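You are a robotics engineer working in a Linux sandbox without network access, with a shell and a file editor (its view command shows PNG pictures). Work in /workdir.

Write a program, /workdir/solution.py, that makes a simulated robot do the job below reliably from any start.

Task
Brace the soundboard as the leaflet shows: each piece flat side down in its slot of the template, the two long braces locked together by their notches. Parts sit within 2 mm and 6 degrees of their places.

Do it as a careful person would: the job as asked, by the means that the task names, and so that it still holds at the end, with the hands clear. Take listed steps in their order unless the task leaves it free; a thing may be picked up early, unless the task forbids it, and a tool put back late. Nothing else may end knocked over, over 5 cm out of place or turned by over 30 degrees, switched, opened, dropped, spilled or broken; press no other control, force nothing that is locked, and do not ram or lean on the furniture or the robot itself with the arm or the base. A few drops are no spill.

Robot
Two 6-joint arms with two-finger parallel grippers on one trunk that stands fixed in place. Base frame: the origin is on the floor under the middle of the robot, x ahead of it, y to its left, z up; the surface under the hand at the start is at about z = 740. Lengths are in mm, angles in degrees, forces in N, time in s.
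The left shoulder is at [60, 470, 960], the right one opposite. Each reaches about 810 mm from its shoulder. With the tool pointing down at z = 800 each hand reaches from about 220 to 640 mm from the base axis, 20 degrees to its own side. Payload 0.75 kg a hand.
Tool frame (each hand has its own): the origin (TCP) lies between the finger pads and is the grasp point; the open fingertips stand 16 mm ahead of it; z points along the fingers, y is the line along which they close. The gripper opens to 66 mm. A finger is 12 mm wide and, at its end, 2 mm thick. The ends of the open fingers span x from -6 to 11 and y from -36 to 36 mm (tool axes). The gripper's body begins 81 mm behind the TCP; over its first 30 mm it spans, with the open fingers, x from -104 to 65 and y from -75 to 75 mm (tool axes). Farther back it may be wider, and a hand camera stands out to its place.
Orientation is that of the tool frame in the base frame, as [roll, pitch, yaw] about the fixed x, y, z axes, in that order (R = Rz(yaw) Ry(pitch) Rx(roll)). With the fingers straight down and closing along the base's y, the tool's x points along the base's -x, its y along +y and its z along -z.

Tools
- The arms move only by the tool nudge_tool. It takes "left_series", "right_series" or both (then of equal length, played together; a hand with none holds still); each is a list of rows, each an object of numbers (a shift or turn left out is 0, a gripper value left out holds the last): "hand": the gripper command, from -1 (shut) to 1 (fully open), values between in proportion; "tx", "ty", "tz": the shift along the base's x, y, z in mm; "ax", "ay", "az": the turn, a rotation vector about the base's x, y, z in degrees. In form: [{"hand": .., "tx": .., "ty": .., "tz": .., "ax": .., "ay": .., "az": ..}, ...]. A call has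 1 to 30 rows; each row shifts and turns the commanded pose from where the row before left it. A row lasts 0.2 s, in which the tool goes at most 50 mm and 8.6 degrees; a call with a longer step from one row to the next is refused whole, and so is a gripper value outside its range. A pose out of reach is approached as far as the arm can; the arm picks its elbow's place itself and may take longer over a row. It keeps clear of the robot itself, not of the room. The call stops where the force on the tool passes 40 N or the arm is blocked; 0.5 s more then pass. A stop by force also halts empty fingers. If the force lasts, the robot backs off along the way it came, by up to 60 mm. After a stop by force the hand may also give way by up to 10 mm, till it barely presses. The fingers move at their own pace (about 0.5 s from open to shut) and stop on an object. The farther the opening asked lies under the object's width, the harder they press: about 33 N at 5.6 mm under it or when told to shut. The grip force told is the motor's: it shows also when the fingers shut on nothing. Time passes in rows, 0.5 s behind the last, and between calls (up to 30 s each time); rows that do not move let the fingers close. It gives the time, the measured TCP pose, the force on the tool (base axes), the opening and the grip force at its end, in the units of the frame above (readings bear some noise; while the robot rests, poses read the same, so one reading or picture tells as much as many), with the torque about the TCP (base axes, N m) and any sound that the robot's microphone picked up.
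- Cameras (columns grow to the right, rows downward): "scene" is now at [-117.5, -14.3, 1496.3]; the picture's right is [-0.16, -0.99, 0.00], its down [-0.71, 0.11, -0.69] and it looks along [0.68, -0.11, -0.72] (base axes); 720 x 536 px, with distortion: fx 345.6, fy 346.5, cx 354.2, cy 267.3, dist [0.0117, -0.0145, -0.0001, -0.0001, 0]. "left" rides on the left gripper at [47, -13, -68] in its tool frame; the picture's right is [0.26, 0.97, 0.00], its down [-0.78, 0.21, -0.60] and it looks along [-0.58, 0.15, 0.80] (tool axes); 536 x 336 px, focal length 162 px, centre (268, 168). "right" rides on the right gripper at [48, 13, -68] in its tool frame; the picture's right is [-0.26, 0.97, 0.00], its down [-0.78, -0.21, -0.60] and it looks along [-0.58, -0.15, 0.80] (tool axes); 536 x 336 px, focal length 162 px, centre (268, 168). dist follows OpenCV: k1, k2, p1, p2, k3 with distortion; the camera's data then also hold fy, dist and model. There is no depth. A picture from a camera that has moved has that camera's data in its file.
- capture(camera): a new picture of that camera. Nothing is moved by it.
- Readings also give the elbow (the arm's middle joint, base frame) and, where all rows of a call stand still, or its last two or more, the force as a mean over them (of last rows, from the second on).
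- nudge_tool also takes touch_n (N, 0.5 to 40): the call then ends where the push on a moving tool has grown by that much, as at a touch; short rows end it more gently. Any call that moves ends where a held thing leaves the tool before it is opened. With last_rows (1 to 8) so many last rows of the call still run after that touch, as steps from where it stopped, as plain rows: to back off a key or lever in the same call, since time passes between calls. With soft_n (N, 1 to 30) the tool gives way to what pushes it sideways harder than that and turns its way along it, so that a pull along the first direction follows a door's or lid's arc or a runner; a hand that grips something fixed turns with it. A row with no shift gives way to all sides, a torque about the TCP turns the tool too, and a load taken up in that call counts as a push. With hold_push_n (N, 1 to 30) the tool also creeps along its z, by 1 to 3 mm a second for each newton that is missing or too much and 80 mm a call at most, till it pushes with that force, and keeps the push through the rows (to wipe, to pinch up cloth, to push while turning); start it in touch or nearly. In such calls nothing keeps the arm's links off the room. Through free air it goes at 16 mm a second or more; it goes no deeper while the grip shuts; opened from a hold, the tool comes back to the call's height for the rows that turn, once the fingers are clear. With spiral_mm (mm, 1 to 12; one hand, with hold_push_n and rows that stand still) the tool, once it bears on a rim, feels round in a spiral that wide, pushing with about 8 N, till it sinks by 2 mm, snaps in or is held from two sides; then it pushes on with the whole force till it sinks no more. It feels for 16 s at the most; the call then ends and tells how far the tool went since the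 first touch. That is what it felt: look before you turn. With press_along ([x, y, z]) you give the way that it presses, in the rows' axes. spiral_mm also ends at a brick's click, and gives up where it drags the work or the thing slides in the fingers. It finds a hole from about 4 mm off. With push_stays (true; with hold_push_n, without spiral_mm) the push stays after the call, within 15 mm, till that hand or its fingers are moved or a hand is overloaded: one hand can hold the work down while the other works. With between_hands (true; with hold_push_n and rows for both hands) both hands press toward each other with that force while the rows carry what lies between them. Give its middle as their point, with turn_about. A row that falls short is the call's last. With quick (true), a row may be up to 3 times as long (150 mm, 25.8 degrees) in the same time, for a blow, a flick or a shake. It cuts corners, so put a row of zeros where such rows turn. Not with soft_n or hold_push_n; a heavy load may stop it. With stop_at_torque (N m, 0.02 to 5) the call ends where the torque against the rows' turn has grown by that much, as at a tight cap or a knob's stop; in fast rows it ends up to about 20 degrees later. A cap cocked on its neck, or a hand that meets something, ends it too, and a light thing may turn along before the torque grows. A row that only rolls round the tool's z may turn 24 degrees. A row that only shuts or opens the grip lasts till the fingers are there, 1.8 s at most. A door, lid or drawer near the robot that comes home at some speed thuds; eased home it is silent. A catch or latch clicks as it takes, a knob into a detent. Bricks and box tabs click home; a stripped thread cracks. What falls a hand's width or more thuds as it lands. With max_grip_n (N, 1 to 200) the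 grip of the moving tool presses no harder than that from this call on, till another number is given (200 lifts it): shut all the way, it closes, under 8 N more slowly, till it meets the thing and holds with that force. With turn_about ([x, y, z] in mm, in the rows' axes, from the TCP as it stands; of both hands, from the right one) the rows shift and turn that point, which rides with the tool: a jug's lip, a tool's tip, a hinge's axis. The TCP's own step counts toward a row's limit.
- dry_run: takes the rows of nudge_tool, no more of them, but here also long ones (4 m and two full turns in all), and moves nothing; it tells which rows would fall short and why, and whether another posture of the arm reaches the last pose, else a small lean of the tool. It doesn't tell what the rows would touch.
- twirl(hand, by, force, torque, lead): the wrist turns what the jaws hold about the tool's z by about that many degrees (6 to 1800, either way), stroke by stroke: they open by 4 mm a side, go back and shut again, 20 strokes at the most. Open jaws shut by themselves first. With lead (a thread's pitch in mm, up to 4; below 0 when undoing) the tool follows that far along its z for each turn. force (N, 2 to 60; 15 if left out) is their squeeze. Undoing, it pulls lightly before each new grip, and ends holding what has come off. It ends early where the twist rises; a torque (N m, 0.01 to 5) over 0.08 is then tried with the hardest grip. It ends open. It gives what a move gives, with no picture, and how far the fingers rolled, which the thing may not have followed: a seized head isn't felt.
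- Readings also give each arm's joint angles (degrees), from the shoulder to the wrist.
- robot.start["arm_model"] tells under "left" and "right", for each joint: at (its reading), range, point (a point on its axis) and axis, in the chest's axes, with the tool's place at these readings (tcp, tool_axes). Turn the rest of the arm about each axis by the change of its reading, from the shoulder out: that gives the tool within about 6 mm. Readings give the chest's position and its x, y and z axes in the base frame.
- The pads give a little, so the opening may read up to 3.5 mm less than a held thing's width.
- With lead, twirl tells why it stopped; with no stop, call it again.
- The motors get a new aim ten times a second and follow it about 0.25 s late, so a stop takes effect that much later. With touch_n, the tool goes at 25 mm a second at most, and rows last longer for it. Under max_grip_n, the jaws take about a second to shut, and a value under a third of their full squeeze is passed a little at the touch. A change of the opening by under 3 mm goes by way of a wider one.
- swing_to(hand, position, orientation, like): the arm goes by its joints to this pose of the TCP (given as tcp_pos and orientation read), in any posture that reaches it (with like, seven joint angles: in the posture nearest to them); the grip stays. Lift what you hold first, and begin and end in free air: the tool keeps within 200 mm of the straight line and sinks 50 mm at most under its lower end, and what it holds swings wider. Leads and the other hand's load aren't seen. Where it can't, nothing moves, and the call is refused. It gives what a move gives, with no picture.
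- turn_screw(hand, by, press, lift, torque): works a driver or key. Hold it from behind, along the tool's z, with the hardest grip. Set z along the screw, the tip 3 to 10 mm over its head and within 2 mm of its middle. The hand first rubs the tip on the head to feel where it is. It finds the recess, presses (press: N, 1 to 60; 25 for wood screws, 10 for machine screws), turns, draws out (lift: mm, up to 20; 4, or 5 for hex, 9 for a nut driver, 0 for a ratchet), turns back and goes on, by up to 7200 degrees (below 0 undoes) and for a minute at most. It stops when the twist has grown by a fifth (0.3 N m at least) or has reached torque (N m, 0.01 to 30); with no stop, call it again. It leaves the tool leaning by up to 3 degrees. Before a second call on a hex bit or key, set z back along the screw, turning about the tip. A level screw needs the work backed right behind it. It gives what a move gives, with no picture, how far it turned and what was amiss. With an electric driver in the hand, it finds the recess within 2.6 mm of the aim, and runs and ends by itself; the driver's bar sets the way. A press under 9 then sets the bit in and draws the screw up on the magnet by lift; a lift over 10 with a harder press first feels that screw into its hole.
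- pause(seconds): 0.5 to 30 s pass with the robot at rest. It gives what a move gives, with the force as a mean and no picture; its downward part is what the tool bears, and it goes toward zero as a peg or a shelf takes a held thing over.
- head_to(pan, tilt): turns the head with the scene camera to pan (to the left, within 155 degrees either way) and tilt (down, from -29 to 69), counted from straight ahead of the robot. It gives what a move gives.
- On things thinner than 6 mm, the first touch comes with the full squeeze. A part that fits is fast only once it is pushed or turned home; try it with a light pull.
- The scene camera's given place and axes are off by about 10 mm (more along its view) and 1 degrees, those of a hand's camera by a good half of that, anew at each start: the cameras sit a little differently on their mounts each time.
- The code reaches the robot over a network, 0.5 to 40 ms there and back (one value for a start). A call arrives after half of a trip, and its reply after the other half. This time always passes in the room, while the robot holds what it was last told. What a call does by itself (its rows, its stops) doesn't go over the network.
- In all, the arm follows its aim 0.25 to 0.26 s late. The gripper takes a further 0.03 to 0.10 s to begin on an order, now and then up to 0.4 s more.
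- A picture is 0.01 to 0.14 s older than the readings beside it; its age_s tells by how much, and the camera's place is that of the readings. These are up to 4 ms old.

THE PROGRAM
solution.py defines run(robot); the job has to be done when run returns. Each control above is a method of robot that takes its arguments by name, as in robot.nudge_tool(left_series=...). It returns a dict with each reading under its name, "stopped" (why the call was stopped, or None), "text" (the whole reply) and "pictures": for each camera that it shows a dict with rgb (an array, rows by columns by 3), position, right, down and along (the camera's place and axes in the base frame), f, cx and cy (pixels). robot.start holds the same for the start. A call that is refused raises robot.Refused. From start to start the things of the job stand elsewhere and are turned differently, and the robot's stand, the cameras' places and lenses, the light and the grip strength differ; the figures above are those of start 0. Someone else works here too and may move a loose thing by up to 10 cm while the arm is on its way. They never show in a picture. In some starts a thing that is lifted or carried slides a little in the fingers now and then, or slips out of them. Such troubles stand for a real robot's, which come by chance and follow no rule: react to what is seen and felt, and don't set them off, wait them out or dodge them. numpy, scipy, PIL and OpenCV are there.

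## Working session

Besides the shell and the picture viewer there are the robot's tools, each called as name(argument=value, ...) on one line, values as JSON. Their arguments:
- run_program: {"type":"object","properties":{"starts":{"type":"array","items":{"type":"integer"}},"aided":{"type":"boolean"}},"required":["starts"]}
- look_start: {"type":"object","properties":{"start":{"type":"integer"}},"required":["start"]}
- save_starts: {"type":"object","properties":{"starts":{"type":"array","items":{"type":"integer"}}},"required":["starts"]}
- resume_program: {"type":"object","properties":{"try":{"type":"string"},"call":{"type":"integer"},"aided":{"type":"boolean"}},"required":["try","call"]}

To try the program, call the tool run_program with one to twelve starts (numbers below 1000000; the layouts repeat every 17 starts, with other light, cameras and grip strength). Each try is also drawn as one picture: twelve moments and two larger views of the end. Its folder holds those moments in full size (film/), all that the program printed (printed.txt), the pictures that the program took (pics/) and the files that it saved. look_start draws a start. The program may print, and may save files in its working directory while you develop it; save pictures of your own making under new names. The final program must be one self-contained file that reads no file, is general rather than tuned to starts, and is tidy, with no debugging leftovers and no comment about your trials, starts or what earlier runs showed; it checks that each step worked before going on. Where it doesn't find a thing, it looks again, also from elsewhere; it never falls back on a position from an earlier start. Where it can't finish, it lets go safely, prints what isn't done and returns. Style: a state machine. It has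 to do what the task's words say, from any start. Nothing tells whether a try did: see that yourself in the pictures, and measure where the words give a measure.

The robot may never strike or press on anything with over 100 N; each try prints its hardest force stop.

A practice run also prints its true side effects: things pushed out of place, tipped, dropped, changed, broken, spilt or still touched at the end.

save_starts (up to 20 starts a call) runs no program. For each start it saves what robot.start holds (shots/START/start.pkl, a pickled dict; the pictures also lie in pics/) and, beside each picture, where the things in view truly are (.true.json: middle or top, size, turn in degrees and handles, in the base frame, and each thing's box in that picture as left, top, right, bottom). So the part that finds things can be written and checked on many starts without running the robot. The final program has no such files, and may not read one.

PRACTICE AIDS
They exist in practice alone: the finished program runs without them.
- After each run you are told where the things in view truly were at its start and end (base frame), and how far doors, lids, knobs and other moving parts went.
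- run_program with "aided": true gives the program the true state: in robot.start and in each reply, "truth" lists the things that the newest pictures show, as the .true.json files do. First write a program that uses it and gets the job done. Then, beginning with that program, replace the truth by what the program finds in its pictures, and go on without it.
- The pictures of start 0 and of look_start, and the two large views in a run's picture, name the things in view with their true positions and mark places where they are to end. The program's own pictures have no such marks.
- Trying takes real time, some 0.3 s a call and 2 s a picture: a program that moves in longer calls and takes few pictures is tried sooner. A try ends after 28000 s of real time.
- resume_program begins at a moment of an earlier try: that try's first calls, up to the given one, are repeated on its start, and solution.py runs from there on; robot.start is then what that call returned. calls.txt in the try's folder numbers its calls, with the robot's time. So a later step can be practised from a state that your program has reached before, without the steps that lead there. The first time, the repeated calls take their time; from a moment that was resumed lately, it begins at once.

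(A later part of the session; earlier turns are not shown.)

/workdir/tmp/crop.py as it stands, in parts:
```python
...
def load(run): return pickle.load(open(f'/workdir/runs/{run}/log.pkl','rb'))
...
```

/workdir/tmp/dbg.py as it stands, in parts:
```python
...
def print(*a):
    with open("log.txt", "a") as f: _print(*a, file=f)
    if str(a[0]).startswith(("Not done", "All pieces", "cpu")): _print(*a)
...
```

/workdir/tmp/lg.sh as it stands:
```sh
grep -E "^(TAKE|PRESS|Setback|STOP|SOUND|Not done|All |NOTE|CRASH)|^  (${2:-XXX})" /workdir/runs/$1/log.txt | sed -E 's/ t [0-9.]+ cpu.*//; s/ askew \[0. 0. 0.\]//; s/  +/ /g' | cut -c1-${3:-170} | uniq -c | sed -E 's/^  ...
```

```bash
cd /workdir && for s in 119 122; do echo == $s; bash tmp/lg.sh 020_start$s XXX 150 | tail -32; done; ls runs/020_start119
```

```text
== 119
TAKE bridge plate [ 442.8 -441. 746.1] yaw 81 tilt 0 right along 30 heading 0 pitch 10 open 45 -> bridge plate lean 0 call 50
TAKE notched long brace [531.1 188.8 740.2] yaw -7 tilt 0 left along -40 heading 0 pitch 28 open 21 -> notched long brace lean 0 call 88
TAKE lapped long brace [567.9 253.9 740.3] yaw 177 tilt 0 left along 0 heading 180 pitch 0 open 21 -> [302. 49. 740.] lean 0 call 124
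TAKE lapped long brace [301.9 49.2 740.4] yaw -90 tilt 1 right along 0 heading 180 pitch 10 open 21 -> lapped long brace lean 0 call 149
TAKE long tone bar [500.9 363.1 739.8] yaw 167 tilt 1 left along 12 heading 180 pitch 10 open 21 -> long tone bar lean 0 call 198
TAKE short tone bar [381.8 306.7 739.9] yaw 2 tilt 0 left along 0 heading 0 pitch 10 open 21 -> short tone bar lean 0 call 232
TAKE finger brace [ 659. -395.3 740.3] yaw 130 tilt 0 right along 0 heading 180 pitch 20 open 20 -> far lower finger brace lean -13.5 call 269
Setback: the finger brace didn't go in
Setback: the finger brace isn't where it should be
      2 Setback: the finger brace didn't go in
TAKE finger brace [301.8 52.2 740.3] yaw -89 tilt 0 right along 0 heading 180 pitch 10 open 20 -> far lower finger brace lean -13.5 call 404
Setback: the finger brace isn't seated
TAKE finger brace [ 546.9 -106.4 757.7] yaw 135 tilt 1 right along 0 heading 180 pitch 10 open 20 askew [-10. 0. 2.] -> far lower finger brace lean -1
TAKE finger brace [ 579.2 -369.7 740. ] yaw 105 tilt 0 right along 0 heading 0 pitch 0 open 20 -> near lower finger brace lean 0.0 call 528
     29 Setback: swing_to was refused: it found no way there; nothing moved
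Not done: near lower finger brace, far upper finger brace, near upper finger brace, flat neck brace, thick cross bar
== 122
TAKE bridge plate [ 578.9 -483.5 738.5] yaw -0 tilt 0 right along 10 heading 0 pitch 10 open 45 -> bridge plate lean 0 call 49
TAKE notched long brace [522.5 180.3 740.2] yaw 5 tilt 0 left along -20 heading 0 pitch 28 open 21 -> notched long brace lean 0 call 97
TAKE lapped long brace [512. 219.3 740. ] yaw 179 tilt 0 left along 0 heading 180 pitch 0 open 21 -> [326. 33. 740.] lean 0 call 141
TAKE lapped long brace [325.6 33.6 740.7] yaw -89 tilt 1 right along 0 heading 180 pitch 10 open 21 -> lapped long brace lean 0 call 165
TAKE long tone bar [547.9 283.3 739.7] yaw 2 tilt 0 left along -12 heading 0 pitch 10 open 21 -> long tone bar lean 0 call 215
TAKE short tone bar [401.8 394.6 740. ] yaw 147 tilt 1 left along 0 heading 180 pitch 10 open 21 -> short tone bar lean 0 call 251
TAKE finger brace [ 672.4 -397.8 739.4] yaw 148 tilt 0 right along 0 heading 180 pitch 10 open 20 -> far lower finger brace lean -13.5 call 292
Setback: the finger brace isn't where it should be
      2 Setback: the finger brace isn't to be found
STOP 777 nudge_tool stopped in row 30 (right hand): the force on the tool passed its limit at 40 N (the readings are from after the stop); the command
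Setback: the right arm stopped in row 30 (right hand): the force on the tool passed its limit at 40 N (the readings are from after the stop); the comm
      2 Setback: the finger brace isn't to be found
STOP 1145 nudge_tool stopped in row 4 (right hand): the force on the tool passed its limit at 40 N (the readings are from after the stop); the command
Setback: the right arm stopped in row 4 (right hand): the force on the tool passed its limit at 40 N (the readings are from after the stop); the comma
      2 Setback: the finger brace isn't to be found
Not done: far lower finger brace, near lower finger brace, far upper finger brace, near upper finger brace, flat neck brace, thick cross bar
calls.txt
film
film.png
fit001.jpg
fit002.jpg
fit003.jpg
fit004.jpg
fit005.jpg
fit006.jpg
fit007.jpg
fit008.jpg
fit009.jpg
fit010.jpg
fit011.jpg
fit012.jpg
fit013.jpg
fit014.jpg
fit015.jpg
fit016.jpg
fit017.jpg
fit018.jpg
fit019.jpg
fit020.jpg
fit021.jpg
fit022.jpg
fit023.jpg
fit024.jpg
fit025.jpg
fit026.jpg
fit027.jpg
fit028.jpg
fit029.jpg
fit030.jpg
fit031.jpg
fit032.jpg
fit033.jpg
fit034.jpg
fit035.jpg
fit036.jpg
fit037.jpg
fit038.jpg
fit039.jpg
fit040.jpg
fit041.jpg
fit042.jpg
fit043.jpg
fit044.jpg
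fit045.jpg
fit046.jpg
fit047.jpg
fit048.jpg
fit049.jpg
fit050.jpg
fit051.jpg
fit052.jpg
fit053.jpg
fit054.jpg
fit055.jpg
fit056.jpg
fit057.jpg
fit058.jpg
fit059.jpg
fit060.jpg
fit061.jpg
fit062.jpg
fit063.jpg
fit064.jpg
fit065.jpg
fit066.jpg
fit067.jpg
fit068.jpg
fit069.jpg
fit070.jpg
fit071.jpg
fit072.jpg
fit073.jpg
fit074.jpg
fit075.jpg
fit076.jpg
fit077.jpg
fit078.jpg
fit079.jpg
fit080.jpg
fit081.jpg
fit082.jpg
fit083.jpg
fit084.jpg
fit085.jpg
fit086.jpg
log.pkl
log.txt
pics
printed.txt
solution.py
```

```bash
cd /workdir && grep -n "" runs/020_start119/log.txt | sed -n '/TAKE finger brace \[ 659/,$p' | cut -c1-175 | sed -E 's/  +/ /g; s/sd \[[^]]*\]//' | head -120
```

```text
98:TAKE finger brace [ 659. -395.3 740.3] yaw 130 tilt 0 right along 0 heading 180 pitch 20 open 20 askew [0. 0. 0.] -> far lower finger brace lean -13.5 call 269 t 644.9 cp
99: fit043 finger brace [-0.47 0.15 0.26 -0.1 0.03 0.3 ]  hits [58, 58] [58, 58] share 1.00 strain 1 [0, 0]
100: grasp [ 2.03 -1.46 3.58 0.1 0.12 -0.11] F [0.1 0.3 2.1] open 19.7 call 278
101: fit044 finger brace [-0.14 0.08 0.28 -0.02 -0.54 0.05]  hits [10] [12] share 0.83 strain 0 [1]
102: fit045 finger brace [-0.15 0.08 0.25 -0.01 -0.56 0.06]  hits [10, 0] [12, 2] share 0.71 strain 0 [1, 1]
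103: hover [ 2.81 -0.69 6.76 -13.31 -3.93 0.26] F [ 4.6 5.3 -1.5] open 6.1 call 290
104: landed [ 2.07 -1.63 4.49 -13.66 -3.69 0.48] F [-1.2 -1.4 8.4] open 6.1 call 291
105: slid 4.5 [ 2.32 0.14 4.06 -13.12 -3.96 0.38] F [7.3 8.7 9.4] open 6.1 call 295
106: slid 4.5 [ -2.19 0.53 4.57 -13.29 -3.66 0.66] F [-5.4 -0.1 8. ] open 6.1 call 299
107: flat [ -4.27 0.19 4.71 -13.79 0.14 -0.29] F [-0.1 -1.4 12. ] open 6.0 call 300
108: fit046 finger brace [ 1.72 0.22 0.3 -0.12 0.06 0.09]  hits [12] [12] share 1.00 strain 2 [1]
109: fit047 finger brace [ 1.58 0.22 0.23 -0.12 0.11 0.1 ]  hits [12, 4] [12, 4] share 1.00 strain 2 [1, 1]
110: seen [ -2.74 0.88 4.85 -13.91 0.26 -0.18] F [-0.1 -1.4 12. ] open 6.0 call 302
111:Setback: the finger brace didn't go in
112: fit048 finger brace [ 0.05 0.02 -0.16 0.03 0.24 0.03]  hits [10] [12] share 0.83 strain 0 [1]
113: fit049 finger brace [ 1.52 -0. -0.94 -0.06 1.89 -0.03]  hits [11, 8] [14, 8] share 0.86 strain 1 [1, 1]
114: hover [ -2.54 -1.19 7.38 -13.42 3.64 -0.46] F [ 4. 4.3 -1.1] open 6.1 call 313
115: landed [ -2.6 -2.51 4.42 -14.01 3.98 -0.72] F [1.6 1.8 6.8] open 6.1 call 314
116: slid 11.0 [ -2.29 -2.09 4.37 -13.39 3.85 -0.54] F [18.1 14.4 7.3] open 6.0 call 322
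117: slid 6.0 [ 1.47 -2.49 4.38 -13.56 3.72 -0.89] F [ 8.1 -0.9 7. ] open 6.0 call 327
118: flat [ 1.33 -2.47 3.42 -14. -0.08 0.27] F [-0.1 1.1 9.8] open 6.0 call 328
119: fit050 finger brace [ 1.83 0.13 0.82 -0.09 -0.4 -0. ]  hits [5] [7] share 0.50 strain 2 [1]
120: fit051 finger brace [ 1.73 0.13 0.76 -0.09 -0.4 0.01]  hits [5, 0] [7, 0] share 0.50 strain 1 [1, 1]
121:Setback: the finger brace isn't where it should be
122: fit052 finger brace [ 0.13 0.24 0.46 -0.14 -0.36 0.11]  hits [12] [12] share 1.00 strain 2 [1]
123: fit053 finger brace [ 1.46 0.25 -0.43 -0.23 1.54 0.06]  hits [13, 6] [14, 6] share 0.95 strain 2 [1, 1]
124: hover [ 2.97 -1.98 7.78 -13.64 -3.72 0.49] F [ 9.7 7.8 -3.6] open 6.1 call 339
125: landed [ 2.45 -2.19 5.63 -13.77 -3.97 0.17] F [-2.1 -0.5 11. ] open 6.1 call 340
126: slid 9.0 [ 2.42 -0.82 5.63 -13.4 -4.13 0.26] F [5.5 6.1 9.3] open 6.0 call 347
127: slid 11.0 [ 1.17 -0.31 5.82 -13.39 -3.98 0.77] F [-9.5 7.6 8.9] open 6.0 call 355
128: flat [ 1.23 -0.89 5.71 -14.04 -0. 0.09] F [ 7. 5.8 14. ] open 6.0 call 356
129: fit054 finger brace [ 1.25 0.02 0.52 0.04 -0.44 -0. ]  hits [11] [13] share 0.85 strain 1 [1]
130: fit055 finger brace [ 0.06 0.11 -0.62 -0.04 0.83 0.07]  hits [12, 2] [14, 2] share 0.88 strain 1 [1, 1]
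131: seen [ 1.14 0.23 5.13 -14.02 0.89 0.02] F [ 7. 5.8 14. ] open 6.0 call 358
132:Setback: the finger brace didn't go in
133: fit056 finger brace [-0.15 -0. -0.03 -0.01 0.18 -0.01]  hits [12] [14] share 0.86 strain 0 [1]
134: fit057 finger brace [-0.03 -0. 0.07 -0.02 0.05 -0.01]  hits [12, 7] [14, 7] share 0.90 strain 0 [1, 1]
135: hover [ -2.77 -2.11 8.25 -13.49 3.82 -0.53] F [-9.6 -8. 2. ] open 6.1 call 368
136: landed [ -3.6 -2.29 4.46 -13.83 4.25 -0.19] F [3.9 4.4 9.1] open 6.1 call 369
137: slid 11.0 [ -3.45 -1.8 4.55 -13.48 4.01 -0.32] F [11.7 10.3 6.9] open 6.0 call 377
138: slid 9.0 [ 2.31 -2.57 4.18 -13.66 3.61 -1.01] F [11.1 -1.5 10.3] open 6.0 call 384
139: flat [ 2.25 -2.28 4.09 -13.75 -0.04 0.22] F [ 7.3 9. 10.5] open 6.0 call 385
140: fit058 finger brace [-0.93 0.14 0.15 -0.14 -0.09 0.05]  hits [8] [9] share 0.80 strain 1 [1]
141: fit059 finger brace [-1. 0.14 0.2 -0.11 -0.14 0.07]  hits [9, 0] [10, 0] share 0.90 strain 1 [1, 1]
142: seen [ 1.38 -2.17 4.19 -13.87 -0.15 0.29] F [ 7.3 9. 10.5] open 6.0 call 387
143:Setback: the finger brace didn't go in
144: down [-1.65 1.13 0.71 0.11 0.16 0.23] F [-2.9 -5.6 4.5] open 6.0 call 395
145: opened [-1.24 1.38 0.82 0. 0.06 0.16] F [ 1.2 0. -0.3] open 11.8 call 397
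146: fit060 finger brace [-3.62 -0.06 0.32 -0.02 -0.06 0.76]  hits [58] [58] share 1.00 strain 1 [1]
147:TAKE finger brace [301.8 52.2 740.3] yaw -89 tilt 0 right along 0 heading 180 pitch 10 open 20 askew [0. 0. 0.] -> far lower finger brace lean -13.5 call 404 t 891.6 cpu 
148: fit061 finger brace [ 0.11 -0.03 -0.1 -0.1 -0.09 0.06]  hits [58, 58] [58, 58] share 1.00 strain 4 [1, 0]
149: grasp [0.84 0.49 1.2 0.05 0.07 0.05] F [-2.7 -5.2 1.4] open 20.8 call 414
150: fit062 finger brace [-1.41 0.07 -0.29 -0.18 0.69 -0.03]  hits [17] [17] share 1.00 strain 1 [1]
151: fit063 finger brace [-1.5 0.14 -0.37 -0.16 1.01 0.03]  hits [17, 8] [17, 8] share 1.00 strain 2 [1, 1]
152: hover [ 2.77 -1.8 8.44 -13.58 -3.86 0.53] F [ 3.1 3.3 -1.5] open 5.8 call 424
153: landed [ 2.67 -1.23 2.93 -13.58 -3.82 0.3 ] F [-5.1 -3.1 6.6] open 5.8 call 425
154: slid 9.0 [ 2.96 -0.81 3.03 -13.38 -3.89 0.68] F [11.3 10.1 6.5] open 5.8 call 432
155: slid 9.0 [ -0.95 -0.69 2.77 -13.6 -3.89 0.8 ] F [ 4.7 17.2 7.7] open 5.9 call 439
156: flat [ -0.75 -1.49 1.19 -13.77 0.24 -0.1 ] F [9.5 6.2 7.7] open 5.6 call 440
157: fit064 finger brace [ 0.28 0.31 0.15 -0.26 0.18 0.11]  hits [15] [15] share 1.00 strain 3 [1]
158: fit065 finger brace [ 0.26 0.31 0.14 -0.26 0.24 0.11]  hits [15, 2] [15, 2] share 1.00 strain 3 [1, 1]
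159: seen [ -0.55 -0.88 1.25 -13.99 0.47 -0.02] F [9.5 6.2 7.7] open 5.6 call 442
160: slid 7.5 [ -0.44 -0.83 1.33 -13.86 -0.16 -0.01] F [ 9.1 10.4 2.5] open 5.6 call 448
161: opened [ -0.6 2.67 0.17 -13.05 -0.1 -0.22] F [3.6 4.2 5.6] open 11.3 call 449
162: fit066 finger brace [-1.88 6.37 1.91 0.51 0.62 0.26]  hits [32, 58] [32, 58] share 1.00 strain 12 [1, 1]
163: CHECK finger brace side 6.5 [1.65 1.71 2.12 2.18] blur 0.66 share 1.00 2 [-1.88 6.37 1.91 0.51 0.62 0.26]
164: fit067 finger brace [-1.3 6.36 2.74 0.43 0.18 0.24]  hits [32, 58, 57] [32, 58, 58] share 0.99 strain 16 [1, 1, 1]
165: CHECK finger brace side 6.4 [2.64 2.7 2.78 2.84] blur 0.35 share 0.99 3 [-1.3 6.36 2.74 0.43 0.18 0.24]
166: fit068 finger brace [-1.28 6.36 2.73 0.53 0.15 0.22]  hits [32, 58, 57, 58] [32, 58, 58, 58] share 1.00 strain 16 [1, 1, 1, 1]
167: CHECK finger brace side 6.5 [2.64 2.7 2.75 2.82] blur 0.30 share 1.00 4 [-1.28 6.36 2.73 0.53 0.15 0.22]
168:Setback: the finger brace isn't seated
169:TAKE finger brace [ 546.9 -106.4 757.7] yaw 135 tilt 1 right along 0 heading 180 pitch 10 open 20 askew [-10. 0. 2.] -> far lower finger brace lean -13.5 call 460 t 1
170: fit069 finger brace [-0.06 0.05 0.01 0.34 -0.11 0.08]  hits [32, 58, 56, 58, 58] [32, 58, 58, 58, 58] share 0.99 strain 4 [1, 1, 1,
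171: grasp [ 0.57 -0.5 0.69 0.09 0.19 0.33] F [-9.8 -7.3 1.9] open 20.1 call 470
172: fit070 finger brace [-1.68 0.12 0.56 -0.1 -0.62 0.03]  hits [15] [15] share 1.00 strain 1 [1]
173: fit071 finger brace [-1.88 0.23 0.46 -0.09 0.12 0.09]  hits [14, 9] [15, 9] share 0.96 strain 2 [1, 1]
174: hover [ 2.55 -1.38 8.12 -13.53 -3.92 0.65] F [-7. -6.5 1.8] open 5.6 call 482
175: landed [ 1.23 -1.16 2.02 -13.53 -3.84 0.13] F [-2.5 -2.4 5.3] open 5.6 call 483
176: slid 7.5 [ 1.63 -0.59 1.81 -13.33 -3.83 0.71] F [6.4 5.2 5.4] open 5.6 call 489
177: slid 6.0 [ -0.73 -0.79 1.6 -13.52 -3.64 0.95] F [ 4.7 12. 6.2] open 5.6 call 494
178: flat [ -1.31 -0.8 0.6 -13.88 0.41 0.07] F [12.4 11.6 7.4] open 5.6 call 495
179: fit072 finger brace [ 0.19 0.25 0.06 -0.22 0.21 0.09]  hits [15] [15] share 1.00 strain 2 [1]
180: fit073 finger brace [ 0.35 0.25 0.27 -0.23 0.01 0.09]  hits [15, 1] [15, 1] share 1.00 strain 2 [1, 1]
181: seen [ -0.89 -0.55 0.79 -14.12 0.45 0.15] F [12.4 11.6 7.4] open 5.6 call 497
182: slid 6.0 [ -0.17 -0.67 0.75 -13.88 -0.1 0.16] F [5.5 4.9 4. ] open 5.6 call 502
183: opened [ -0.33 -2.29 2.36 -14.27 0.03 0.24] F [ 3.4 3.3 -0.6] open 11.7 call 503
184: fit074 finger brace [-0.78 -0.4 -0.99 -0.17 0.31 0.2 ]  hits [28, 58] [28, 58] share 1.00 strain 1 [1, 1]
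185: CHECK finger brace side 0.8 [-1.12 -1.1 -0.88 -0.86] blur 0.71 share 1.00 2 [-0.78 -0.4 -0.99 -0.17 0.31 0.2 ]
186: fit075 bridge plate [-0.13 0.26 -0.3 -0.19 -0.1 -0.37]  hits [66, 113, 102, 24, 112, 116] [66, 113, 102, 24, 112, 116] share 1.00 st
187: CHECK bridge plate side 0.5 [-0.42 -0.31 -0.28 -0.17] blur 0.25 share 1.00 6 [-0.13 0.26 -0.3 -0.19 -0.1 -0.37]
188: fit076 notched long brace [ 0.57 0.09 -0.3 0.05 -0.09 0.09]  hits [179, 86, 222, 175, 119, 126] [179, 87, 222, 175, 119, 126] share
189: CHECK notched long brace side 0.6 [-0.52 -0.51 -0.08 -0.07] blur 0.26 share 1.00 6 [ 0.57 0.09 -0.3 0.05 -0.09 0.09]
190: fit077 lapped long brace [-0.62 0.11 0.14 -0.85 0.16 0.08]  hits [5, 5, 118, 75, 188, 142] [5, 5, 119, 75, 202, 142] share 0.97 str
191: CHECK lapped long brace side 0.6 [-0.34 -0.22 0.5 0.61] blur 0.34 share 0.97 6 [-0.62 0.11 0.14 -0.85 0.16 0.08]
192: fit078 long tone bar [-0.64 -0.61 -0.31 0.17 0.08 0.1 ]  hits [24, 186, 186, 58, 131, 155] [24, 186, 186, 58, 131, 155] share 1.00 s
193: CHECK long tone bar side 0.8 [-0.46 -0.44 -0.19 -0.17] blur 0.35 share 1.00 6 [-0.64 -0.61 -0.31 0.17 0.08 0.1 ]
194: fit079 short tone bar [ 0.48 0.52 -0.1 -0.09 -0.07 -0.26]  hits [51, 150, 149, 0, 62, 85] [51, 150, 150, 0, 62, 85] share 1.00 strain
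195: CHECK short tone bar side 0.8 [-0.2 -0.18 -0.02 -0.01] blur 0.41 share 1.00 6 [ 0.48 0.52 -0.1 -0.09 -0.07 -0.26]
196: fit080 finger brace [-0.3 -0.89 -0.68 0.8 0.19 0.09]  hits [24, 24, 26, 36, 27, 58] [24, 24, 26, 36, 27, 58] share 1.00 strain 6 [
197: CHECK finger brace side 0.9 [-0.81 -0.71 -0.66 -0.56] blur 0.63 share 1.00 6 [-0.3 -0.89 -0.68 0.8 0.19 0.09]
198: fit081 finger brace [-0.81 0.61 -0.04 -0.02 0. 0.9 ]  hits [58] [58] share 1.00 strain 0 [1]
199:TAKE finger brace [ 579.2 -369.7 740. ] yaw 105 tilt 0 right along 0 heading 0 pitch 0 open 20 askew [0. 0. 0.] -> near lower finger brace lean 0.0 call 528 t 1131.2 cpu 
200: fit082 finger brace [ 0.07 0.12 -0.08 0.09 0. 0.04]  hits [58, 58] [58, 58] share 1.00 strain 0 [1, 1]
201: grasp [ 0.03 -0.77 -0.72 0.1 0.04 0.06] F [10.2 1.9 -4.2] open 19.9 call 534
202: fit083 finger brace [-0.24 0.17 0.39 -0.2 0.8 -0.04]  hits [14] [19] share 0.74 strain 2 [1]
203: fit084 finger brace [-0.11 -0.01 -1.12 -0.12 2.47 -0.02]  hits [14, 12] [19, 18] share 0.70 strain 3 [1, 1]
204: hover [ 4.18 1.23 9.21 13.38 -4.32 -0.43] F [-0.1 1. 2. ] open 5.7 call 548
205: landed [ 4.49 0.99 4.12 13.45 -4.44 -0.54] F [1.6 0.2 6.4] open 5.7 call 549
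206: slid 1.5 [ 2.28 -0.68 1.96 13.59 -3.94 -0.38] F [-3.7 0.6 3.8] open 5.7 call 550
207: slid 9.0 [ 0.73 -0.86 1.54 13.52 -3.44 -0.53] F [7.1 7.6 5.3] open 5.7 call 557
208: flat [ 0.36 -0.91 -1.11 -0.38 -0.09 -0.08] F [-2.8 -4.7 9.1] open 5.7 call 558
209: fit085 finger brace [-0.82 0.19 -0.51 -0.23 0.07 -0. ]  hits [17] [17] share 1.00 strain 1 [1]
210: fit086 finger brace [-0.98 0.25 -0.08 -0.29 0.11 -0.05]  hits [17, 15] [17, 15] share 1.00 strain 1 [1, 1]
211: seen [-0.34 -0.37 -0.87 -0.63 -0.11 -0.07] F [-2.8 -4.7 9.1] open 5.7 call 560
212: opened [-0.83 -0.22 -2.86 -0.63 0.09 -0.07] F [-1.7 -2.7 2.6] open 11.8 call 562
213:Setback: swing_to was refused: it found no way there; nothing moved
214:Setback: swing_to was refused: it found no way there; nothing moved
215:Setback: swing_to was refused: it found no way there; nothing moved
216:Setback: swing_to was refused: it found no way there; nothing moved
217:Setback: swing_to was refused: it found no way there; nothing moved
```

```bash
cd /workdir && sed -n '553,572p' runs/020_start119/calls.txt | cut -c1-330; tail -5 runs/020_start119/calls.txt | cut -c1-330; cat runs/020_start119/printed.txt | tail -5 | cut -c1-300
```

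```text
553 1174.6 s nudge_tool
554 1175.9 s nudge_tool
555 1177.2 s nudge_tool
556 1178.5 s nudge_tool
557 1179.9 s nudge_tool
558 1182.8 s nudge_tool
559 1182.8 s capture
560 1183.2 s capture
561 1184.4 s nudge_tool
562 1185.5 s nudge_tool
563 1186.6 s nudge_tool
564 1187.8 s nudge_tool
565 1189.9 s nudge_tool
566 1191.0 s nudge_tool
567 1193.2 s nudge_tool
568 1194.3 s nudge_tool
569 1196.4 s nudge_tool
570 1197.6 s nudge_tool
571 1199.7 s nudge_tool
572 1200.9 s nudge_tool
615 1271.6 s nudge_tool
616 1272.7 s nudge_tool
617 1274.9 s nudge_tool
618 1276.0 s nudge_tool
619 1278.1 s nudge_tool
Not done: near lower finger brace, far upper finger brace, near upper finger brace, flat neck brace, thick cross bar
cpu 101 wall 1659
```

View /workdir/runs/020_start119/film.png

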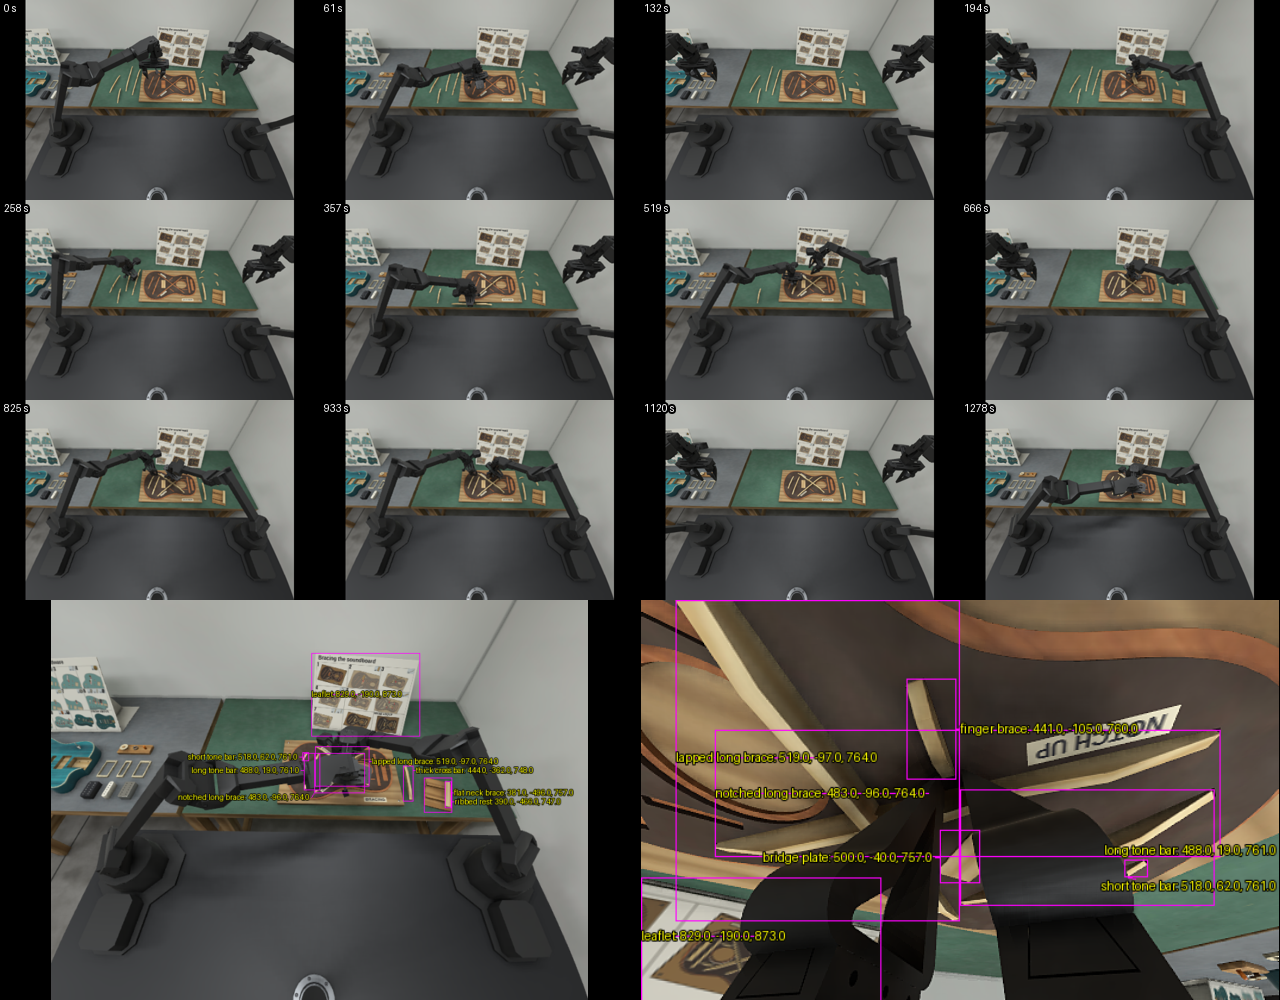

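```bash
cd /workdir && ls runs/020_start119/pics | tail -8; ls runs/020_start119/film | tail -4; sed -n '528,552p' runs/020_start119/calls.txt | tr '\n' ';'; for f in $(ls runs/020_start119/pics/*.json | tail -4); do echo $f; python -c "
import json,sys;d=json.load(open('$f'));print({k:d[k] for k in d if k in('position','along','down')})"; done; cat src/b_kin.py; sed -n 1,95p src/e_solid.py
```

```text
586_right.json
586_right.png
589_left.json
589_left.png
607_right.json
607_right.png
608_left.json
608_left.png
08_825s.png
09_933s.png
10_1120s.png
11_1278s.png
528 1131.3 s capture;529 1135.5 s nudge_tool;530 1135.5 s capture;531 1137.3 s nudge_tool;532 1138.6 s nudge_tool;533 1140.5 s nudge_tool;534 1141.2 s swing_to;535 1142.5 s nudge_tool;536 1144.3 s nudge_tool;537 1150.9 s nudge_tool;538 1152.0 s nudge_tool;539 1152.0 s capture;540 1159.2 s nudge_tool;541 1160.1 s nudge_tool;542 1160.1 s capture;543 1162.0 s nudge_tool;544 1162.7 s swing_to;545 1163.5 s swing_to;546 1164.2 s swing_to;547 1165.0 s swing_to;548 1165.7 s swing_to;549 1168.5 s nudge_tool;550 1170.2 s nudge_tool;551 1171.9 s nudge_tool;552 1173.2 s nudge_tool;runs/020_start119/pics/586_right.json
{'position': [408.5, -138.2, 853.0], 'down': [0.7582, 0.2768, 0.5904], 'along': [0.4525, 0.4286, -0.782]}
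runs/020_start119/pics/589_left.json
{'position': [262.9, -73.5, 936.6], 'down': [0.4256, 0.1107, 0.8982], 'along': [0.9035, 0.0033, -0.4285]}
runs/020_start119/pics/607_right.json
{'position': [394.6, -124.0, 839.2], 'down': [0.6597, 0.3883, 0.6435], 'along': [0.5723, 0.2954, -0.7651]}
runs/020_start119/pics/608_left.json
{'position': [262.8, -75.2, 936.3], 'down': [0.424, 0.1132, 0.8985], 'along': [0.9042, 0.0025, -0.427]}
# ----------------------------------------------------------------------------
# The arms' kinematics
# ----------------------------------------------------------------------------

SIDE = {"left": -1, "right": 1}
UPPER_ARM, ELBOW_OFFSET, FOREARM, HAND = 300.0, 60.0, 300.0, 200.0
JOINT_MIN = np.array([-175, -104, 2, -175, -105, -175.0])
JOINT_MAX = np.array([175, 70, 178, 175, 126, 175.0])
POINTING_DOWN = turn("y", 180)


def shoulder(side):
    return np.array([60.0, -470.0 * SIDE[side], 960.0])


def links(side, q):
    """The frames at the shoulder, the elbow, the wrist and the TCP."""
    sign = SIDE[side]
    upper = frame(None, shoulder(side)) @ turn("z", sign * q[0]) @ turn("y", q[1])
    elbow = upper @ shift(ELBOW_OFFSET, 0, UPPER_ARM) @ turn("y", q[2] - 90)
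    wrist = elbow @ shift(FOREARM) @ turn("x", sign * q[3]) @ turn("y", q[4])
    return upper, elbow, wrist, wrist @ turn("x", sign * q[5]) @ shift(HAND) @ turn("y", 90)


def forward(side, q):
    return links(side, q)[3]


def joints_for(side, pose):
    """The joint angles that give this pose of the TCP, or None beyond the arm's length."""
    sign = SIDE[side]
    wrist = pose[:3, 3] - HAND * pose[:3, 2] - shoulder(side)
    upper, bend = np.hypot(UPPER_ARM, ELBOW_OFFSET), np.arctan2(ELBOW_OFFSET, UPPER_ARM)
    cosine = (wrist @ wrist - upper ** 2 - FOREARM ** 2) / (2 * upper * FOREARM)
    if abs(cosine) >= 1:
        return None
    fold = np.arccos(cosine)
    lean = (np.arctan2(np.hypot(wrist[0], wrist[1]), wrist[2])
            - np.arctan2(FOREARM * np.sin(fold), upper + FOREARM * cosine))
    q = np.array([np.arctan2(wrist[1], wrist[0]), lean - bend, fold + bend]) / DEG
    rest = (turn("z", q[0]) @ turn("y", q[1] + q[2] - 90)).T[:3, :3] @ (pose @ turn("y", -90))[:3, :3]
    hand = np.array([np.arctan2(rest[1, 0], -rest[2, 0]), np.arccos(np.clip(rest[0, 0], -1, 1)),
                     np.arctan2(rest[0, 1], rest[0, 2])]) / DEG
    return np.r_[q, hand] * [sign, 1, 1, sign, 1, sign]


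# ----------------------------------------------------------------------------
# The shape of a hand and its arm, in convex parts
# ----------------------------------------------------------------------------

MOUNT = {"left": twist([47.7, -12.6, -68, -31.13, -23.97, 72.44]),
         "right": twist([47.5, 12.6, -67, -25.67, -33.37, 100.8])}
FINGERTIP = np.array([3.0, 0.0, 17.1])
PAD_GAP, TIP_HALF_WIDTH = 0.33, 4.9
# Cuts through a finger: z, least x, greatest x, thickness
FINGER_END = ((17.1, -1.95, 7.9, 1.9), (2.1, -4.4, 11.2, 7.6))
FINGER = (FINGER_END[0], (-34, -12, 17.5, 27), (-45, -18, 27, 29), (-81, -22, 24, 24))


def box(low, high):
    return np.array([[x, y, z] for x in (low[0], high[0]) for y in (low[1], high[1]) for z in (low[2], high[2])], float)


def finger_part(cuts, opening, sign):
    return np.array([[x, sign * (opening / 2 + PAD_GAP + y), z]
                     for z, x0, x1, thickness in cuts for x in (x0, x1) for y in (0, thickness)])


def finger_parts(opening):
    return [finger_part(cuts, opening, sign) for cuts in zip(FINGER, FINGER[1:]) for sign in (1, -1)]


def body_parts(side):
    """The fingers' rail, the bracket across it, the wrist and the camera."""
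    return [box((-34, -77, -115), (34, 77, -81)), box((-106, -27, -150), (34, 27, -81)),
            box((-45, -45, -230), (45, 45, -135)), apply(MOUNT[side], box((-21, -21, -25), (21, 21, 0)))]


def arm_parts(side, q):
    _, elbow, wrist, _ = links(side, q)
    return [apply(elbow, box((-45, -40, -45), (FOREARM + 20, 40, 45))),
            apply(elbow @ turn("y", 90 - q[2]), box((-ELBOW_OFFSET - 40, -55, -UPPER_ARM), (0, 55, 20)))]


def filled(corners, counts):
    """A lattice of points through a part with eight corners."""
    points = corners.reshape(2, 2, 2, 3)
    for axis, count in enumerate(counts):
        points = np.linspace(points.take(0, axis), points.take(1, axis), count, axis=axis)
    return points.reshape(-1, 3)


@lru_cache(maxsize=200)
def finger_points(opening):
    return np.vstack([filled(finger_part(FINGER_END, opening, sign), (6, 5, 2)) for sign in (1, -1)]
                     + [filled(part, (6, 4, 3)) for part in finger_parts(opening)[:4]])


@lru_cache(maxsize=2)
def body_points(side):
    return np.vstack([filled(*part) for part in zip(body_parts(side), ((6, 13, 2), (12, 5, 2), (4, 4, 3), (3, 7, 2)))])


def shadow(view, parts):
    """The pixels that these parts, given in the base frame, may cover."""
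    mask = np.zeros(view.hidden.shape, np.uint8)
    for corners in parts:
        local = apply(inverse(view.pose), filled(corners, (6, 6, 6)))
        local = local[local[:, 2] > 3]
        if len(local) > 2:
            cv2.fillConvexPoly(mask, cv2.convexHull(np.int32(view.lens(local) * 8 - 4)), 1, shift=3)
    return cv2.dilate(mask, np.ones((5, 5))).astype(np.float32)


def fingertip_edges(view, opening, reach):
    """Points of the fingertips' outline, where a view posed in the tool's frame shows them, and the normals."""
    found = []
    for sign in (1, -1):
        corners = finger_part(FINGER_END, opening, sign)
        pixels = view.project(corners)
        hull = ConvexHull(pixels).vertices
        for a, b in zip(hull, np.roll(hull, -1)):
            length = norm(pixels[b] - pixels[a])
            if min(a, b) > 3 or a ^ b not in (1, 2, 4) or length < 5:
                continue
            points = corners[a] + np.linspace(0.2, 0.8, int(length / 2))[:, None] * (corners[b] - corners[a])
            normal = (pixels[b] - pixels[a])[::-1] * [1, -1] / length
            places = np.arange(-reach - 1, reach + 1.01, 0.25)
            green = sample(view.rgb[..., 1], view.project(points)[:, None] + places[:, None] * normal)
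            place, height = strongest_step(green[:, 4:] - green[:, :-4], places[2:-2], reach)
            found += [(p, view.project(p) + d * normal, normal) for p, d in zip(points[height > 8], place[height > 8])]
    return [np.array(column) for column in zip(*found)] if len(found) > 15 else None


def behind_box(low, high, eye, points):
    """Whether a box lies between the eye and each point, all in the box's frame."""
    rays = points - eye
    cuts = (np.array([low, high])[:, None] - eye) / np.where(abs(rays) < 1e-9, 1e-9, rays)
    return np.maximum(cuts.min(0).max(1), 0) < np.minimum(cuts.max(0).min(1), 1)
```

```bash
cd /workdir && show(){ grep -n "" runs/020_start$1/log.txt | sed -n "$2" | sed -E 's/  +/ /g; s/sd \[[^]]*\]//; s/ t [0-9.]+ cpu.*//' | cut -c1-150; }; show 122 '/TAKE finger brace \[ 672/,$p' | head -40; for s in 125 129 131 133 134; do echo == $s; bash tmp/lg.sh 020_start$s XXX 135 | sed -n '/finger/,$p' | head -24; done
```

```text
99:TAKE finger brace [ 672.4 -397.8 739.4] yaw 148 tilt 0 right along 0 heading 180 pitch 10 open 20 askew [0. 0. 0.] -> far lower finger brace lean -
100: fit044 finger brace [ 0.86 0.69 -0.54 0.11 -0.03 0.01]  hits [58, 58] [58, 58] share 1.00 strain 3 [0, 0]
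101: grasp [-0.06 -0.38 -1.22 0.08 0.2 0.3 ] F [11.6 1.8 -3.5] open 19.9 call 299
102: fit045 finger brace [-0.18 -0.03 -0.18 0.22 -0.23 0.14]  hits [16] [17] share 0.94 strain 0 [1]
103: fit046 finger brace [-0.65 0.13 -0.61 0.2 1.29 0.23]  hits [17, 9] [17, 10] share 0.96 strain 2 [1, 1]
104: hover [ 3.16 -1.35 7.77 -13.49 -3.75 0.63] F [-9.1 -5.8 0.7] open 5.8 call 307
105: landed [ 3.26 -3.06 3.3 -13.9 -3.95 0.57] F [-7.7 -4.9 7.2] open 5.8 call 308
106: slid 6.0 [ 2.8 -0.12 2.22 -13.08 -4.11 0.67] F [2. 4.4 4.8] open 5.8 call 313
107: slid 6.0 [ 0.34 -0.35 1.81 -13.56 -3.93 0.78] F [ 4.8 11.8 8.2] open 5.8 call 318
108: flat [ -1.97 -1.04 0.53 -14.05 0.37 0.08] F [15. 9.6 7. ] open 5.8 call 319
109: fit047 finger brace [ 0.58 0.2 -0.18 -0.05 0.33 0.15]  hits [15] [17] share 0.88 strain 1 [1]
110: fit048 finger brace [ 0.77 0.21 0.11 -0.05 0.01 0.15]  hits [16, 1] [17, 1] share 0.94 strain 1 [1, 1]
111: seen [ -0.63 -1.33 1.13 -14.06 0.33 0.22] F [15. 9.6 7. ] open 5.8 call 321
112: slid 7.5 [ -0.85 -0.93 1.23 -13.68 -0.19 0.08] F [4.3 5.1 3. ] open 5.8 call 327
113: opened [ -1.13 2.87 -0.08 -12.8 -0.21 -0.14] F [3.9 4.2 7.1] open 11.3 call 328
114: fit049 finger brace [ 0.4 5.42 2.28 -5.8 -1.23 0.05]  hits [12, 30] [31, 58] share 0.47 strain 12 [1, 1]
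115: CHECK finger brace side 5.5 [1.46 2.16 2.4 3.11] blur 0.79 share 0.47 2 [ 0.4 5.42 2.28 -5.8 -1.23 0.05]
116: fit050 finger brace [ 1.5 5.53 2.54 -6.04 1.24 -0.04]  hits [13, 34, 5] [30, 58, 58] share 0.36 strain 14 [1, 1, 1]
117: CHECK finger brace side 5.6 [1.69 2.43 2.64 3.38] blur 0.62 share 0.36 3 [ 1.5 5.53 2.54 -6.04 1.24 -0.04]
118: fit051 finger brace [ 1.4 3.3 2.51 -26.24 1.32 -0.05]  hits [1, 20, 8, 23] [9, 58, 58, 58] share 0.28 strain 35 [1, 1, 1, 1]
119: CHECK finger brace side 3.8 [0.47 1.45 3.57 4.54] blur 0.62 share 0.28 4 [ 1.4 3.3 2.51 -26.24 1.32 -0.05]
120:Setback: the finger brace isn't where it should be
121: fit052 finger brace [ 0.22 -4.91 -1.65 -25.37 4.8 -3.89]  hits [30, 24, 8] [58, 58, 58] share 0.36 strain 16 [1, 1, 1]
122: fit053 finger brace [ 2.03 -1.69 -3.74 7.83 4.54 -0.16]  hits [11, 14, 13] [37, 37, 37] share 0.34 strain 4 [1, 1, 1]
123: fit054 finger brace [ 2.01 -2.51 -3.19 -2.92 -4.16 0.29]  hits [12, 16, 19] [58, 58, 58] share 0.27 strain 4 [1, 1, 1]
124: fit055 finger brace [ 0.47 -1.1 0.83 3.34 -5.07 0.56]  hits [5, 6, 8] [51, 49, 46] share 0.13 strain 1 [1, 1, 1]
125: fit056 finger brace [-0.54 0.46 0.44 -1.39 -0.36 0.02]  hits [4, 2, 0] [39, 45, 40] share 0.05 strain 0 [1, 1, 1]
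126: fit057 finger brace [-2.51 1.52 0.98 -7.9 0.12 3.46]  hits [1, 2, 8] [38, 12, 44] share 0.12 strain 2 [1, 1, 1]
127: fit058 finger brace [-2.45 0.45 1.34 -2.52 -0.79 2.39]  hits [10, 0, 0] [31, 26, 26] share 0.12 strain 1 [1, 1, 1]
128: fit059 finger brace [-1.19 -0.65 -0.97 2.36 1.1 -0.57]  hits [4, 1, 2] [42, 9, 46] share 0.07 strain 0 [1, 1, 1]
129: fit060 finger brace [ -1.47 0.45 3.36 -11.8 1.97 -0.21]  hits [4, 17, 4] [11, 39, 12] share 0.40 strain 4 [1, 1, 1]
130: fit061 finger brace [ -1.08 -4.1 1.15 -31.06 -1.28 0.36]  hits [24, 14, 24] [53, 39, 52] share 0.43 strain 16 [1, 1, 1]
131: fit062 finger brace [ -1.45 -3.94 1.08 -29.97 -1.22 1.98]  hits [22, 15, 24] [58, 39, 58] share 0.39 strain 15 [1, 1, 1]
132: fit063 finger brace [ -1.44 -3.55 1.23 -26.95 -0.45 3.22]  hits [19, 17, 23] [58, 39, 58] share 0.38 strain 12 [1, 1, 1]
133: fit064 finger brace [ 2.69 -0.98 -3.23 -3.63 1.03 -1.97]  hits [0, 14, 0] [0, 36, 0] share 0.39 strain 2 [0, 0, 1]
134: fit065 finger brace [ 1.6 -0.54 -2.19 -7.14 0.17 -3.18]  hits [0, 12, 0] [0, 22, 0] share 0.55 strain 2 [0, 0, 1]
135: fit066 finger brace [-10.67 -4.34 -3.2 -11.02 -5.11 -9.07]  hits [8, 0, 18] [22, 0, 22] share 0.59 strain 16 [0, 0, 1]
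136: fit067 finger brace [ 1.69 4.08 -5.55 12.56 1.75 -0.4 ]  hits [3, 2, 24] [13, 29, 58] share 0.29 strain 6 [0, 0, 1]
137: fit068 finger brace [-0.84 3.98 -1.26 -0. 0.02 3.68]  hits [2, 1, 0] [18, 47, 44] share 0.03 strain 2 [1, 1, 1]
138: fit069 finger brace [-2.51 1.32 1.45 -3.7 -1.71 -5.01]  hits [0, 0, 13] [24, 46, 43] share 0.12 strain 2 [1, 1, 1]
== 125
TAKE finger brace [ 569.7 -268.9 740.1] yaw 166 tilt 0 right along 0 heading 180 pitch 10 open 20 -> [361. -45. 740.] lean 0 call 364
TAKE finger brace [360.2 -45.3 739.9] yaw -90 tilt 0 left along -8 heading 0 pitch 41 open 20 -> far lower finger brace lean 0.0 call 3
TAKE finger brace [ 625.1 -356.5 740. ] yaw 164 tilt 0 right along 0 heading 180 pitch 20 open 20 -> near lower finger brace lean 0.0 c
TAKE finger brace [ 628.2 -479.6 740. ] yaw 74 tilt 0 right along 0 heading 0 pitch 20 open 20 -> far upper finger brace lean -13.5 cal
Setback: the finger brace isn't seated
TAKE finger brace [604.9 -98.4 756.4] yaw 90 tilt 34 right along 0 heading 0 pitch 10 open 20 -> far upper finger brace lean -13.5 call
Setback: the finger brace isn't where it should be
      6 Setback: the finger brace isn't to be found
Not done: far upper finger brace, near upper finger brace, flat neck brace, thick cross bar
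== 129
Setback: something keeps the fingers off the bridge plate
Setback: the bridge plate isn't where it should be
TAKE bridge plate [ 414.7 -372.9 749.7] yaw 153 tilt 38 right along 0 heading 180 pitch 20 open 45 askew [-16. 0. 6.] -> [409. -37. 758
TAKE bridge plate [410.1 -38.1 757.8] yaw 91 tilt 0 right along 0 heading 0 pitch 10 open 45 -> bridge plate lean 0 call 142
STOP 172 nudge_tool stopped in row 3 (right hand): the held thing left the tool; the commanded pose is now the measured one
Setback: the right arm stopped in row 3 (right hand): the held thing left the tool; the commanded pose is now the measured one
TAKE bridge plate [503.6 -44.9 757.9] yaw 177 tilt 0 right along -10 heading 180 pitch 20 open 45 -> bridge plate lean 0 call 187
TAKE notched long brace [485.9 174. 740.4] yaw 3 tilt 0 left along -20 heading 0 pitch 28 open 21 -> notched long brace lean 0 call 241
TAKE lapped long brace [521.1 231.1 740.1] yaw 3 tilt 0 left along 0 heading 0 pitch 10 open 21 -> [309. -38. 740.] lean 0 call 282
TAKE lapped long brace [309.8 -37.3 739.9] yaw -90 tilt 1 right along 0 heading 180 pitch 10 open 21 -> lapped long brace lean 0 call 3
TAKE long tone bar [459.5 268.4 740.1] yaw 0 tilt 0 left along -12 heading 0 pitch 10 open 21 -> long tone bar lean 0 call 355
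TAKE short tone bar [517.9 346. 739.9] yaw 25 tilt 0 left along 0 heading 0 pitch 10 open 21 -> short tone bar lean 0 call 389
Setback: the finger brace isn't where it should be
TAKE finger brace [ 589.6 -413.6 740.1] yaw 138 tilt 0 right along 0 heading 180 pitch 10 open 20 -> far lower finger brace lean -13.5 
Setback: the finger brace isn't seated
TAKE finger brace [ 560.3 -102.8 756.9] yaw 136 tilt 45 right along 0 heading 0 pitch 10 open 20 askew [-10. 0. 2.] -> far lower finger
Setback: the finger brace isn't where it should be
TAKE finger brace [ 557.5 -112.9 758.6] yaw 135 tilt 9 right along 0 heading 180 pitch 20 open 25 askew [ -5. 0. -14.] -> far lower fin
Setback: something keeps the fingers off the finger brace
TAKE finger brace [ 551.7 -108.9 759.6] yaw 141 tilt 9 right along 0 heading 180 pitch 10 open 20 askew [-10. 0. 2.] -> far lower finge
      3 Setback: the finger brace didn't go in
Setback: the finger brace isn't where it should be
TAKE finger brace [411. -74.9 757.9] yaw -45 tilt 1 right along 0 heading 180 pitch 0 open 20 -> far lower finger brace lean -13.5 call
      4 Setback: the finger brace didn't go in
== 131
TAKE finger brace [ 537.2 -445.8 739.8] yaw 30 tilt 0 right along 0 heading 0 pitch 0 open 20 -> [ 357. -121. 740.] lean 0 call 326
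TAKE finger brace [ 357.5 -120.5 739.9] yaw -90 tilt 0 left along 0 heading 0 pitch 41 open 20 -> far lower finger brace lean 0.0 call 
TAKE finger brace [ 660.1 -313.1 739.8] yaw 78 tilt 0 right along 0 heading 0 pitch 20 open 25 askew [ 5. 0. 14.] -> near lower finger 
TAKE finger brace [ 738.6 -430.4 739.9] yaw 24 tilt 0 right along 0 heading 0 pitch 28 open 25 askew [ 7. 0. 13.] -> far upper finger b
Setback: the finger brace isn't seated
TAKE finger brace [601.4 -94.3 756.7] yaw 90 tilt 39 right along 0 heading 0 pitch 10 open 20 askew [-10. 0. 2.] -> far upper finger br
Setback: the finger brace isn't seated
TAKE finger brace [601.5 -94. 756.6] yaw 90 tilt 40 right along 0 heading 0 pitch 10 open 20 askew [-10. 0. 2.] -> far upper finger bra
Setback: the finger brace didn't go in
TAKE finger brace [ 718.2 -272.1 739.9] yaw 121 tilt 0 right along 0 heading 180 pitch 28 open 25 askew [-23. 2. -5.] -> near upper fin
STOP 618 nudge_tool stopped in row 1 (right hand): the force on the tool passed its limit at 40 N (the readings are from after the stop
Setback: the fingers missed the finger brace
TAKE finger brace [ 721.7 -269.2 739.7] yaw 135 tilt 1 right along 0 heading 180 pitch 28 open 31 askew [-23. 3. -22.] -> near upper fi
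STOP 637 nudge_tool stopped in row 1 (right hand): the force on the tool passed its limit at 40 N (the readings are from after the stop
Setback: the fingers missed the finger brace
TAKE finger brace [ 721.5 -266.2 739.6] yaw 165 tilt 1 right along 0 heading 180 pitch 35 open 20 askew [-8. 0. 6.] -> near upper finge
TAKE flat neck brace [ 490. -364.7 753.5] yaw 2 tilt 0 right along 10 heading 0 pitch 0 open 31 -> flat neck brace lean 0 call 709
TAKE thick cross bar [ 375.7 -378. 739.8] yaw 90 tilt 0 right along 0 heading 180 pitch 10 open 24 -> thick cross bar lean 0 call 750
All pieces are in their slots.
== 133
TAKE finger brace [ 639.5 -319.3 740.2] yaw -7 tilt 0 right along 0 heading 0 pitch 10 open 20 -> far lower finger brace lean 29.0 call
TAKE finger brace [ 606.6 -360.8 740.1] yaw 32 tilt 0 right along 0 heading 0 pitch 10 open 20 -> near lower finger brace lean 0.0 call
TAKE finger brace [ 700.2 -355.9 740. ] yaw 18 tilt 0 right along 0 heading 0 pitch 20 open 20 -> far upper finger brace lean -13.5 cal
TAKE finger brace [ 721.5 -290.6 739.8] yaw 46 tilt 0 right along 0 heading 0 pitch 28 open 25 askew [ 7. 0. 13.] -> near upper finger 
TAKE flat neck brace [ 494.3 -419.8 753.9] yaw 2 tilt 0 right along 10 heading 0 pitch 0 open 31 -> flat neck brace lean 0 call 513
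TAKE thick cross bar [ 490.6 -301.7 740. ] yaw 2 tilt 0 right along 0 heading 0 pitch 10 open 24 -> thick cross bar lean 0 call 546
All pieces are in their slots.
== 134
TAKE finger brace [ 664. -334.1 740.2] yaw -2 tilt 0 right along 0 heading 0 pitch 20 open 20 -> far lower finger brace lean 29.0 call 
Setback: the finger brace isn't seated
TAKE finger brace [599. -55.2 756.1] yaw -45 tilt 32 right along 0 heading 0 pitch 10 open 20 -> far lower finger brace lean 29.0 call 
Setback: the finger brace didn't go in
Setback: the finger brace isn't seated
PRESS finger brace right [-1.16 0. 11. ] [-0.63 1.22 0.76 21.52 0.41 0.32] call 456
TAKE finger brace [ 607.1 -427.5 740.1] yaw 107 tilt 0 right along 0 heading 180 pitch 10 open 20 -> near lower finger brace lean 0.0 c
TAKE finger brace [ 592.1 -504.6 740. ] yaw 13 tilt 0 right along 0 heading 0 pitch 10 open 20 -> far upper finger brace lean -13.5 cal
Setback: the finger brace isn't seated
PRESS finger brace right [ 0.69 0. 11. ] [ 0.29 -0.81 0.71 -16. -0.21 0.01] call 575
TAKE finger brace [ 671.1 -382.6 740.2] yaw 73 tilt 0 right along 0 heading 0 pitch 28 open 25 askew [ 7. 0. 13.] -> near upper finger 
TAKE flat neck brace [ 468. -428.1 754.4] yaw 7 tilt 0 right along 10 heading 0 pitch 0 open 31 -> flat neck brace lean 0 call 650
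TAKE thick cross bar [ 450.8 -311.3 740. ] yaw -0 tilt 0 right along 0 heading 0 pitch 10 open 24 -> thick cross bar lean 0 call 688
All pieces are in their slots.
```

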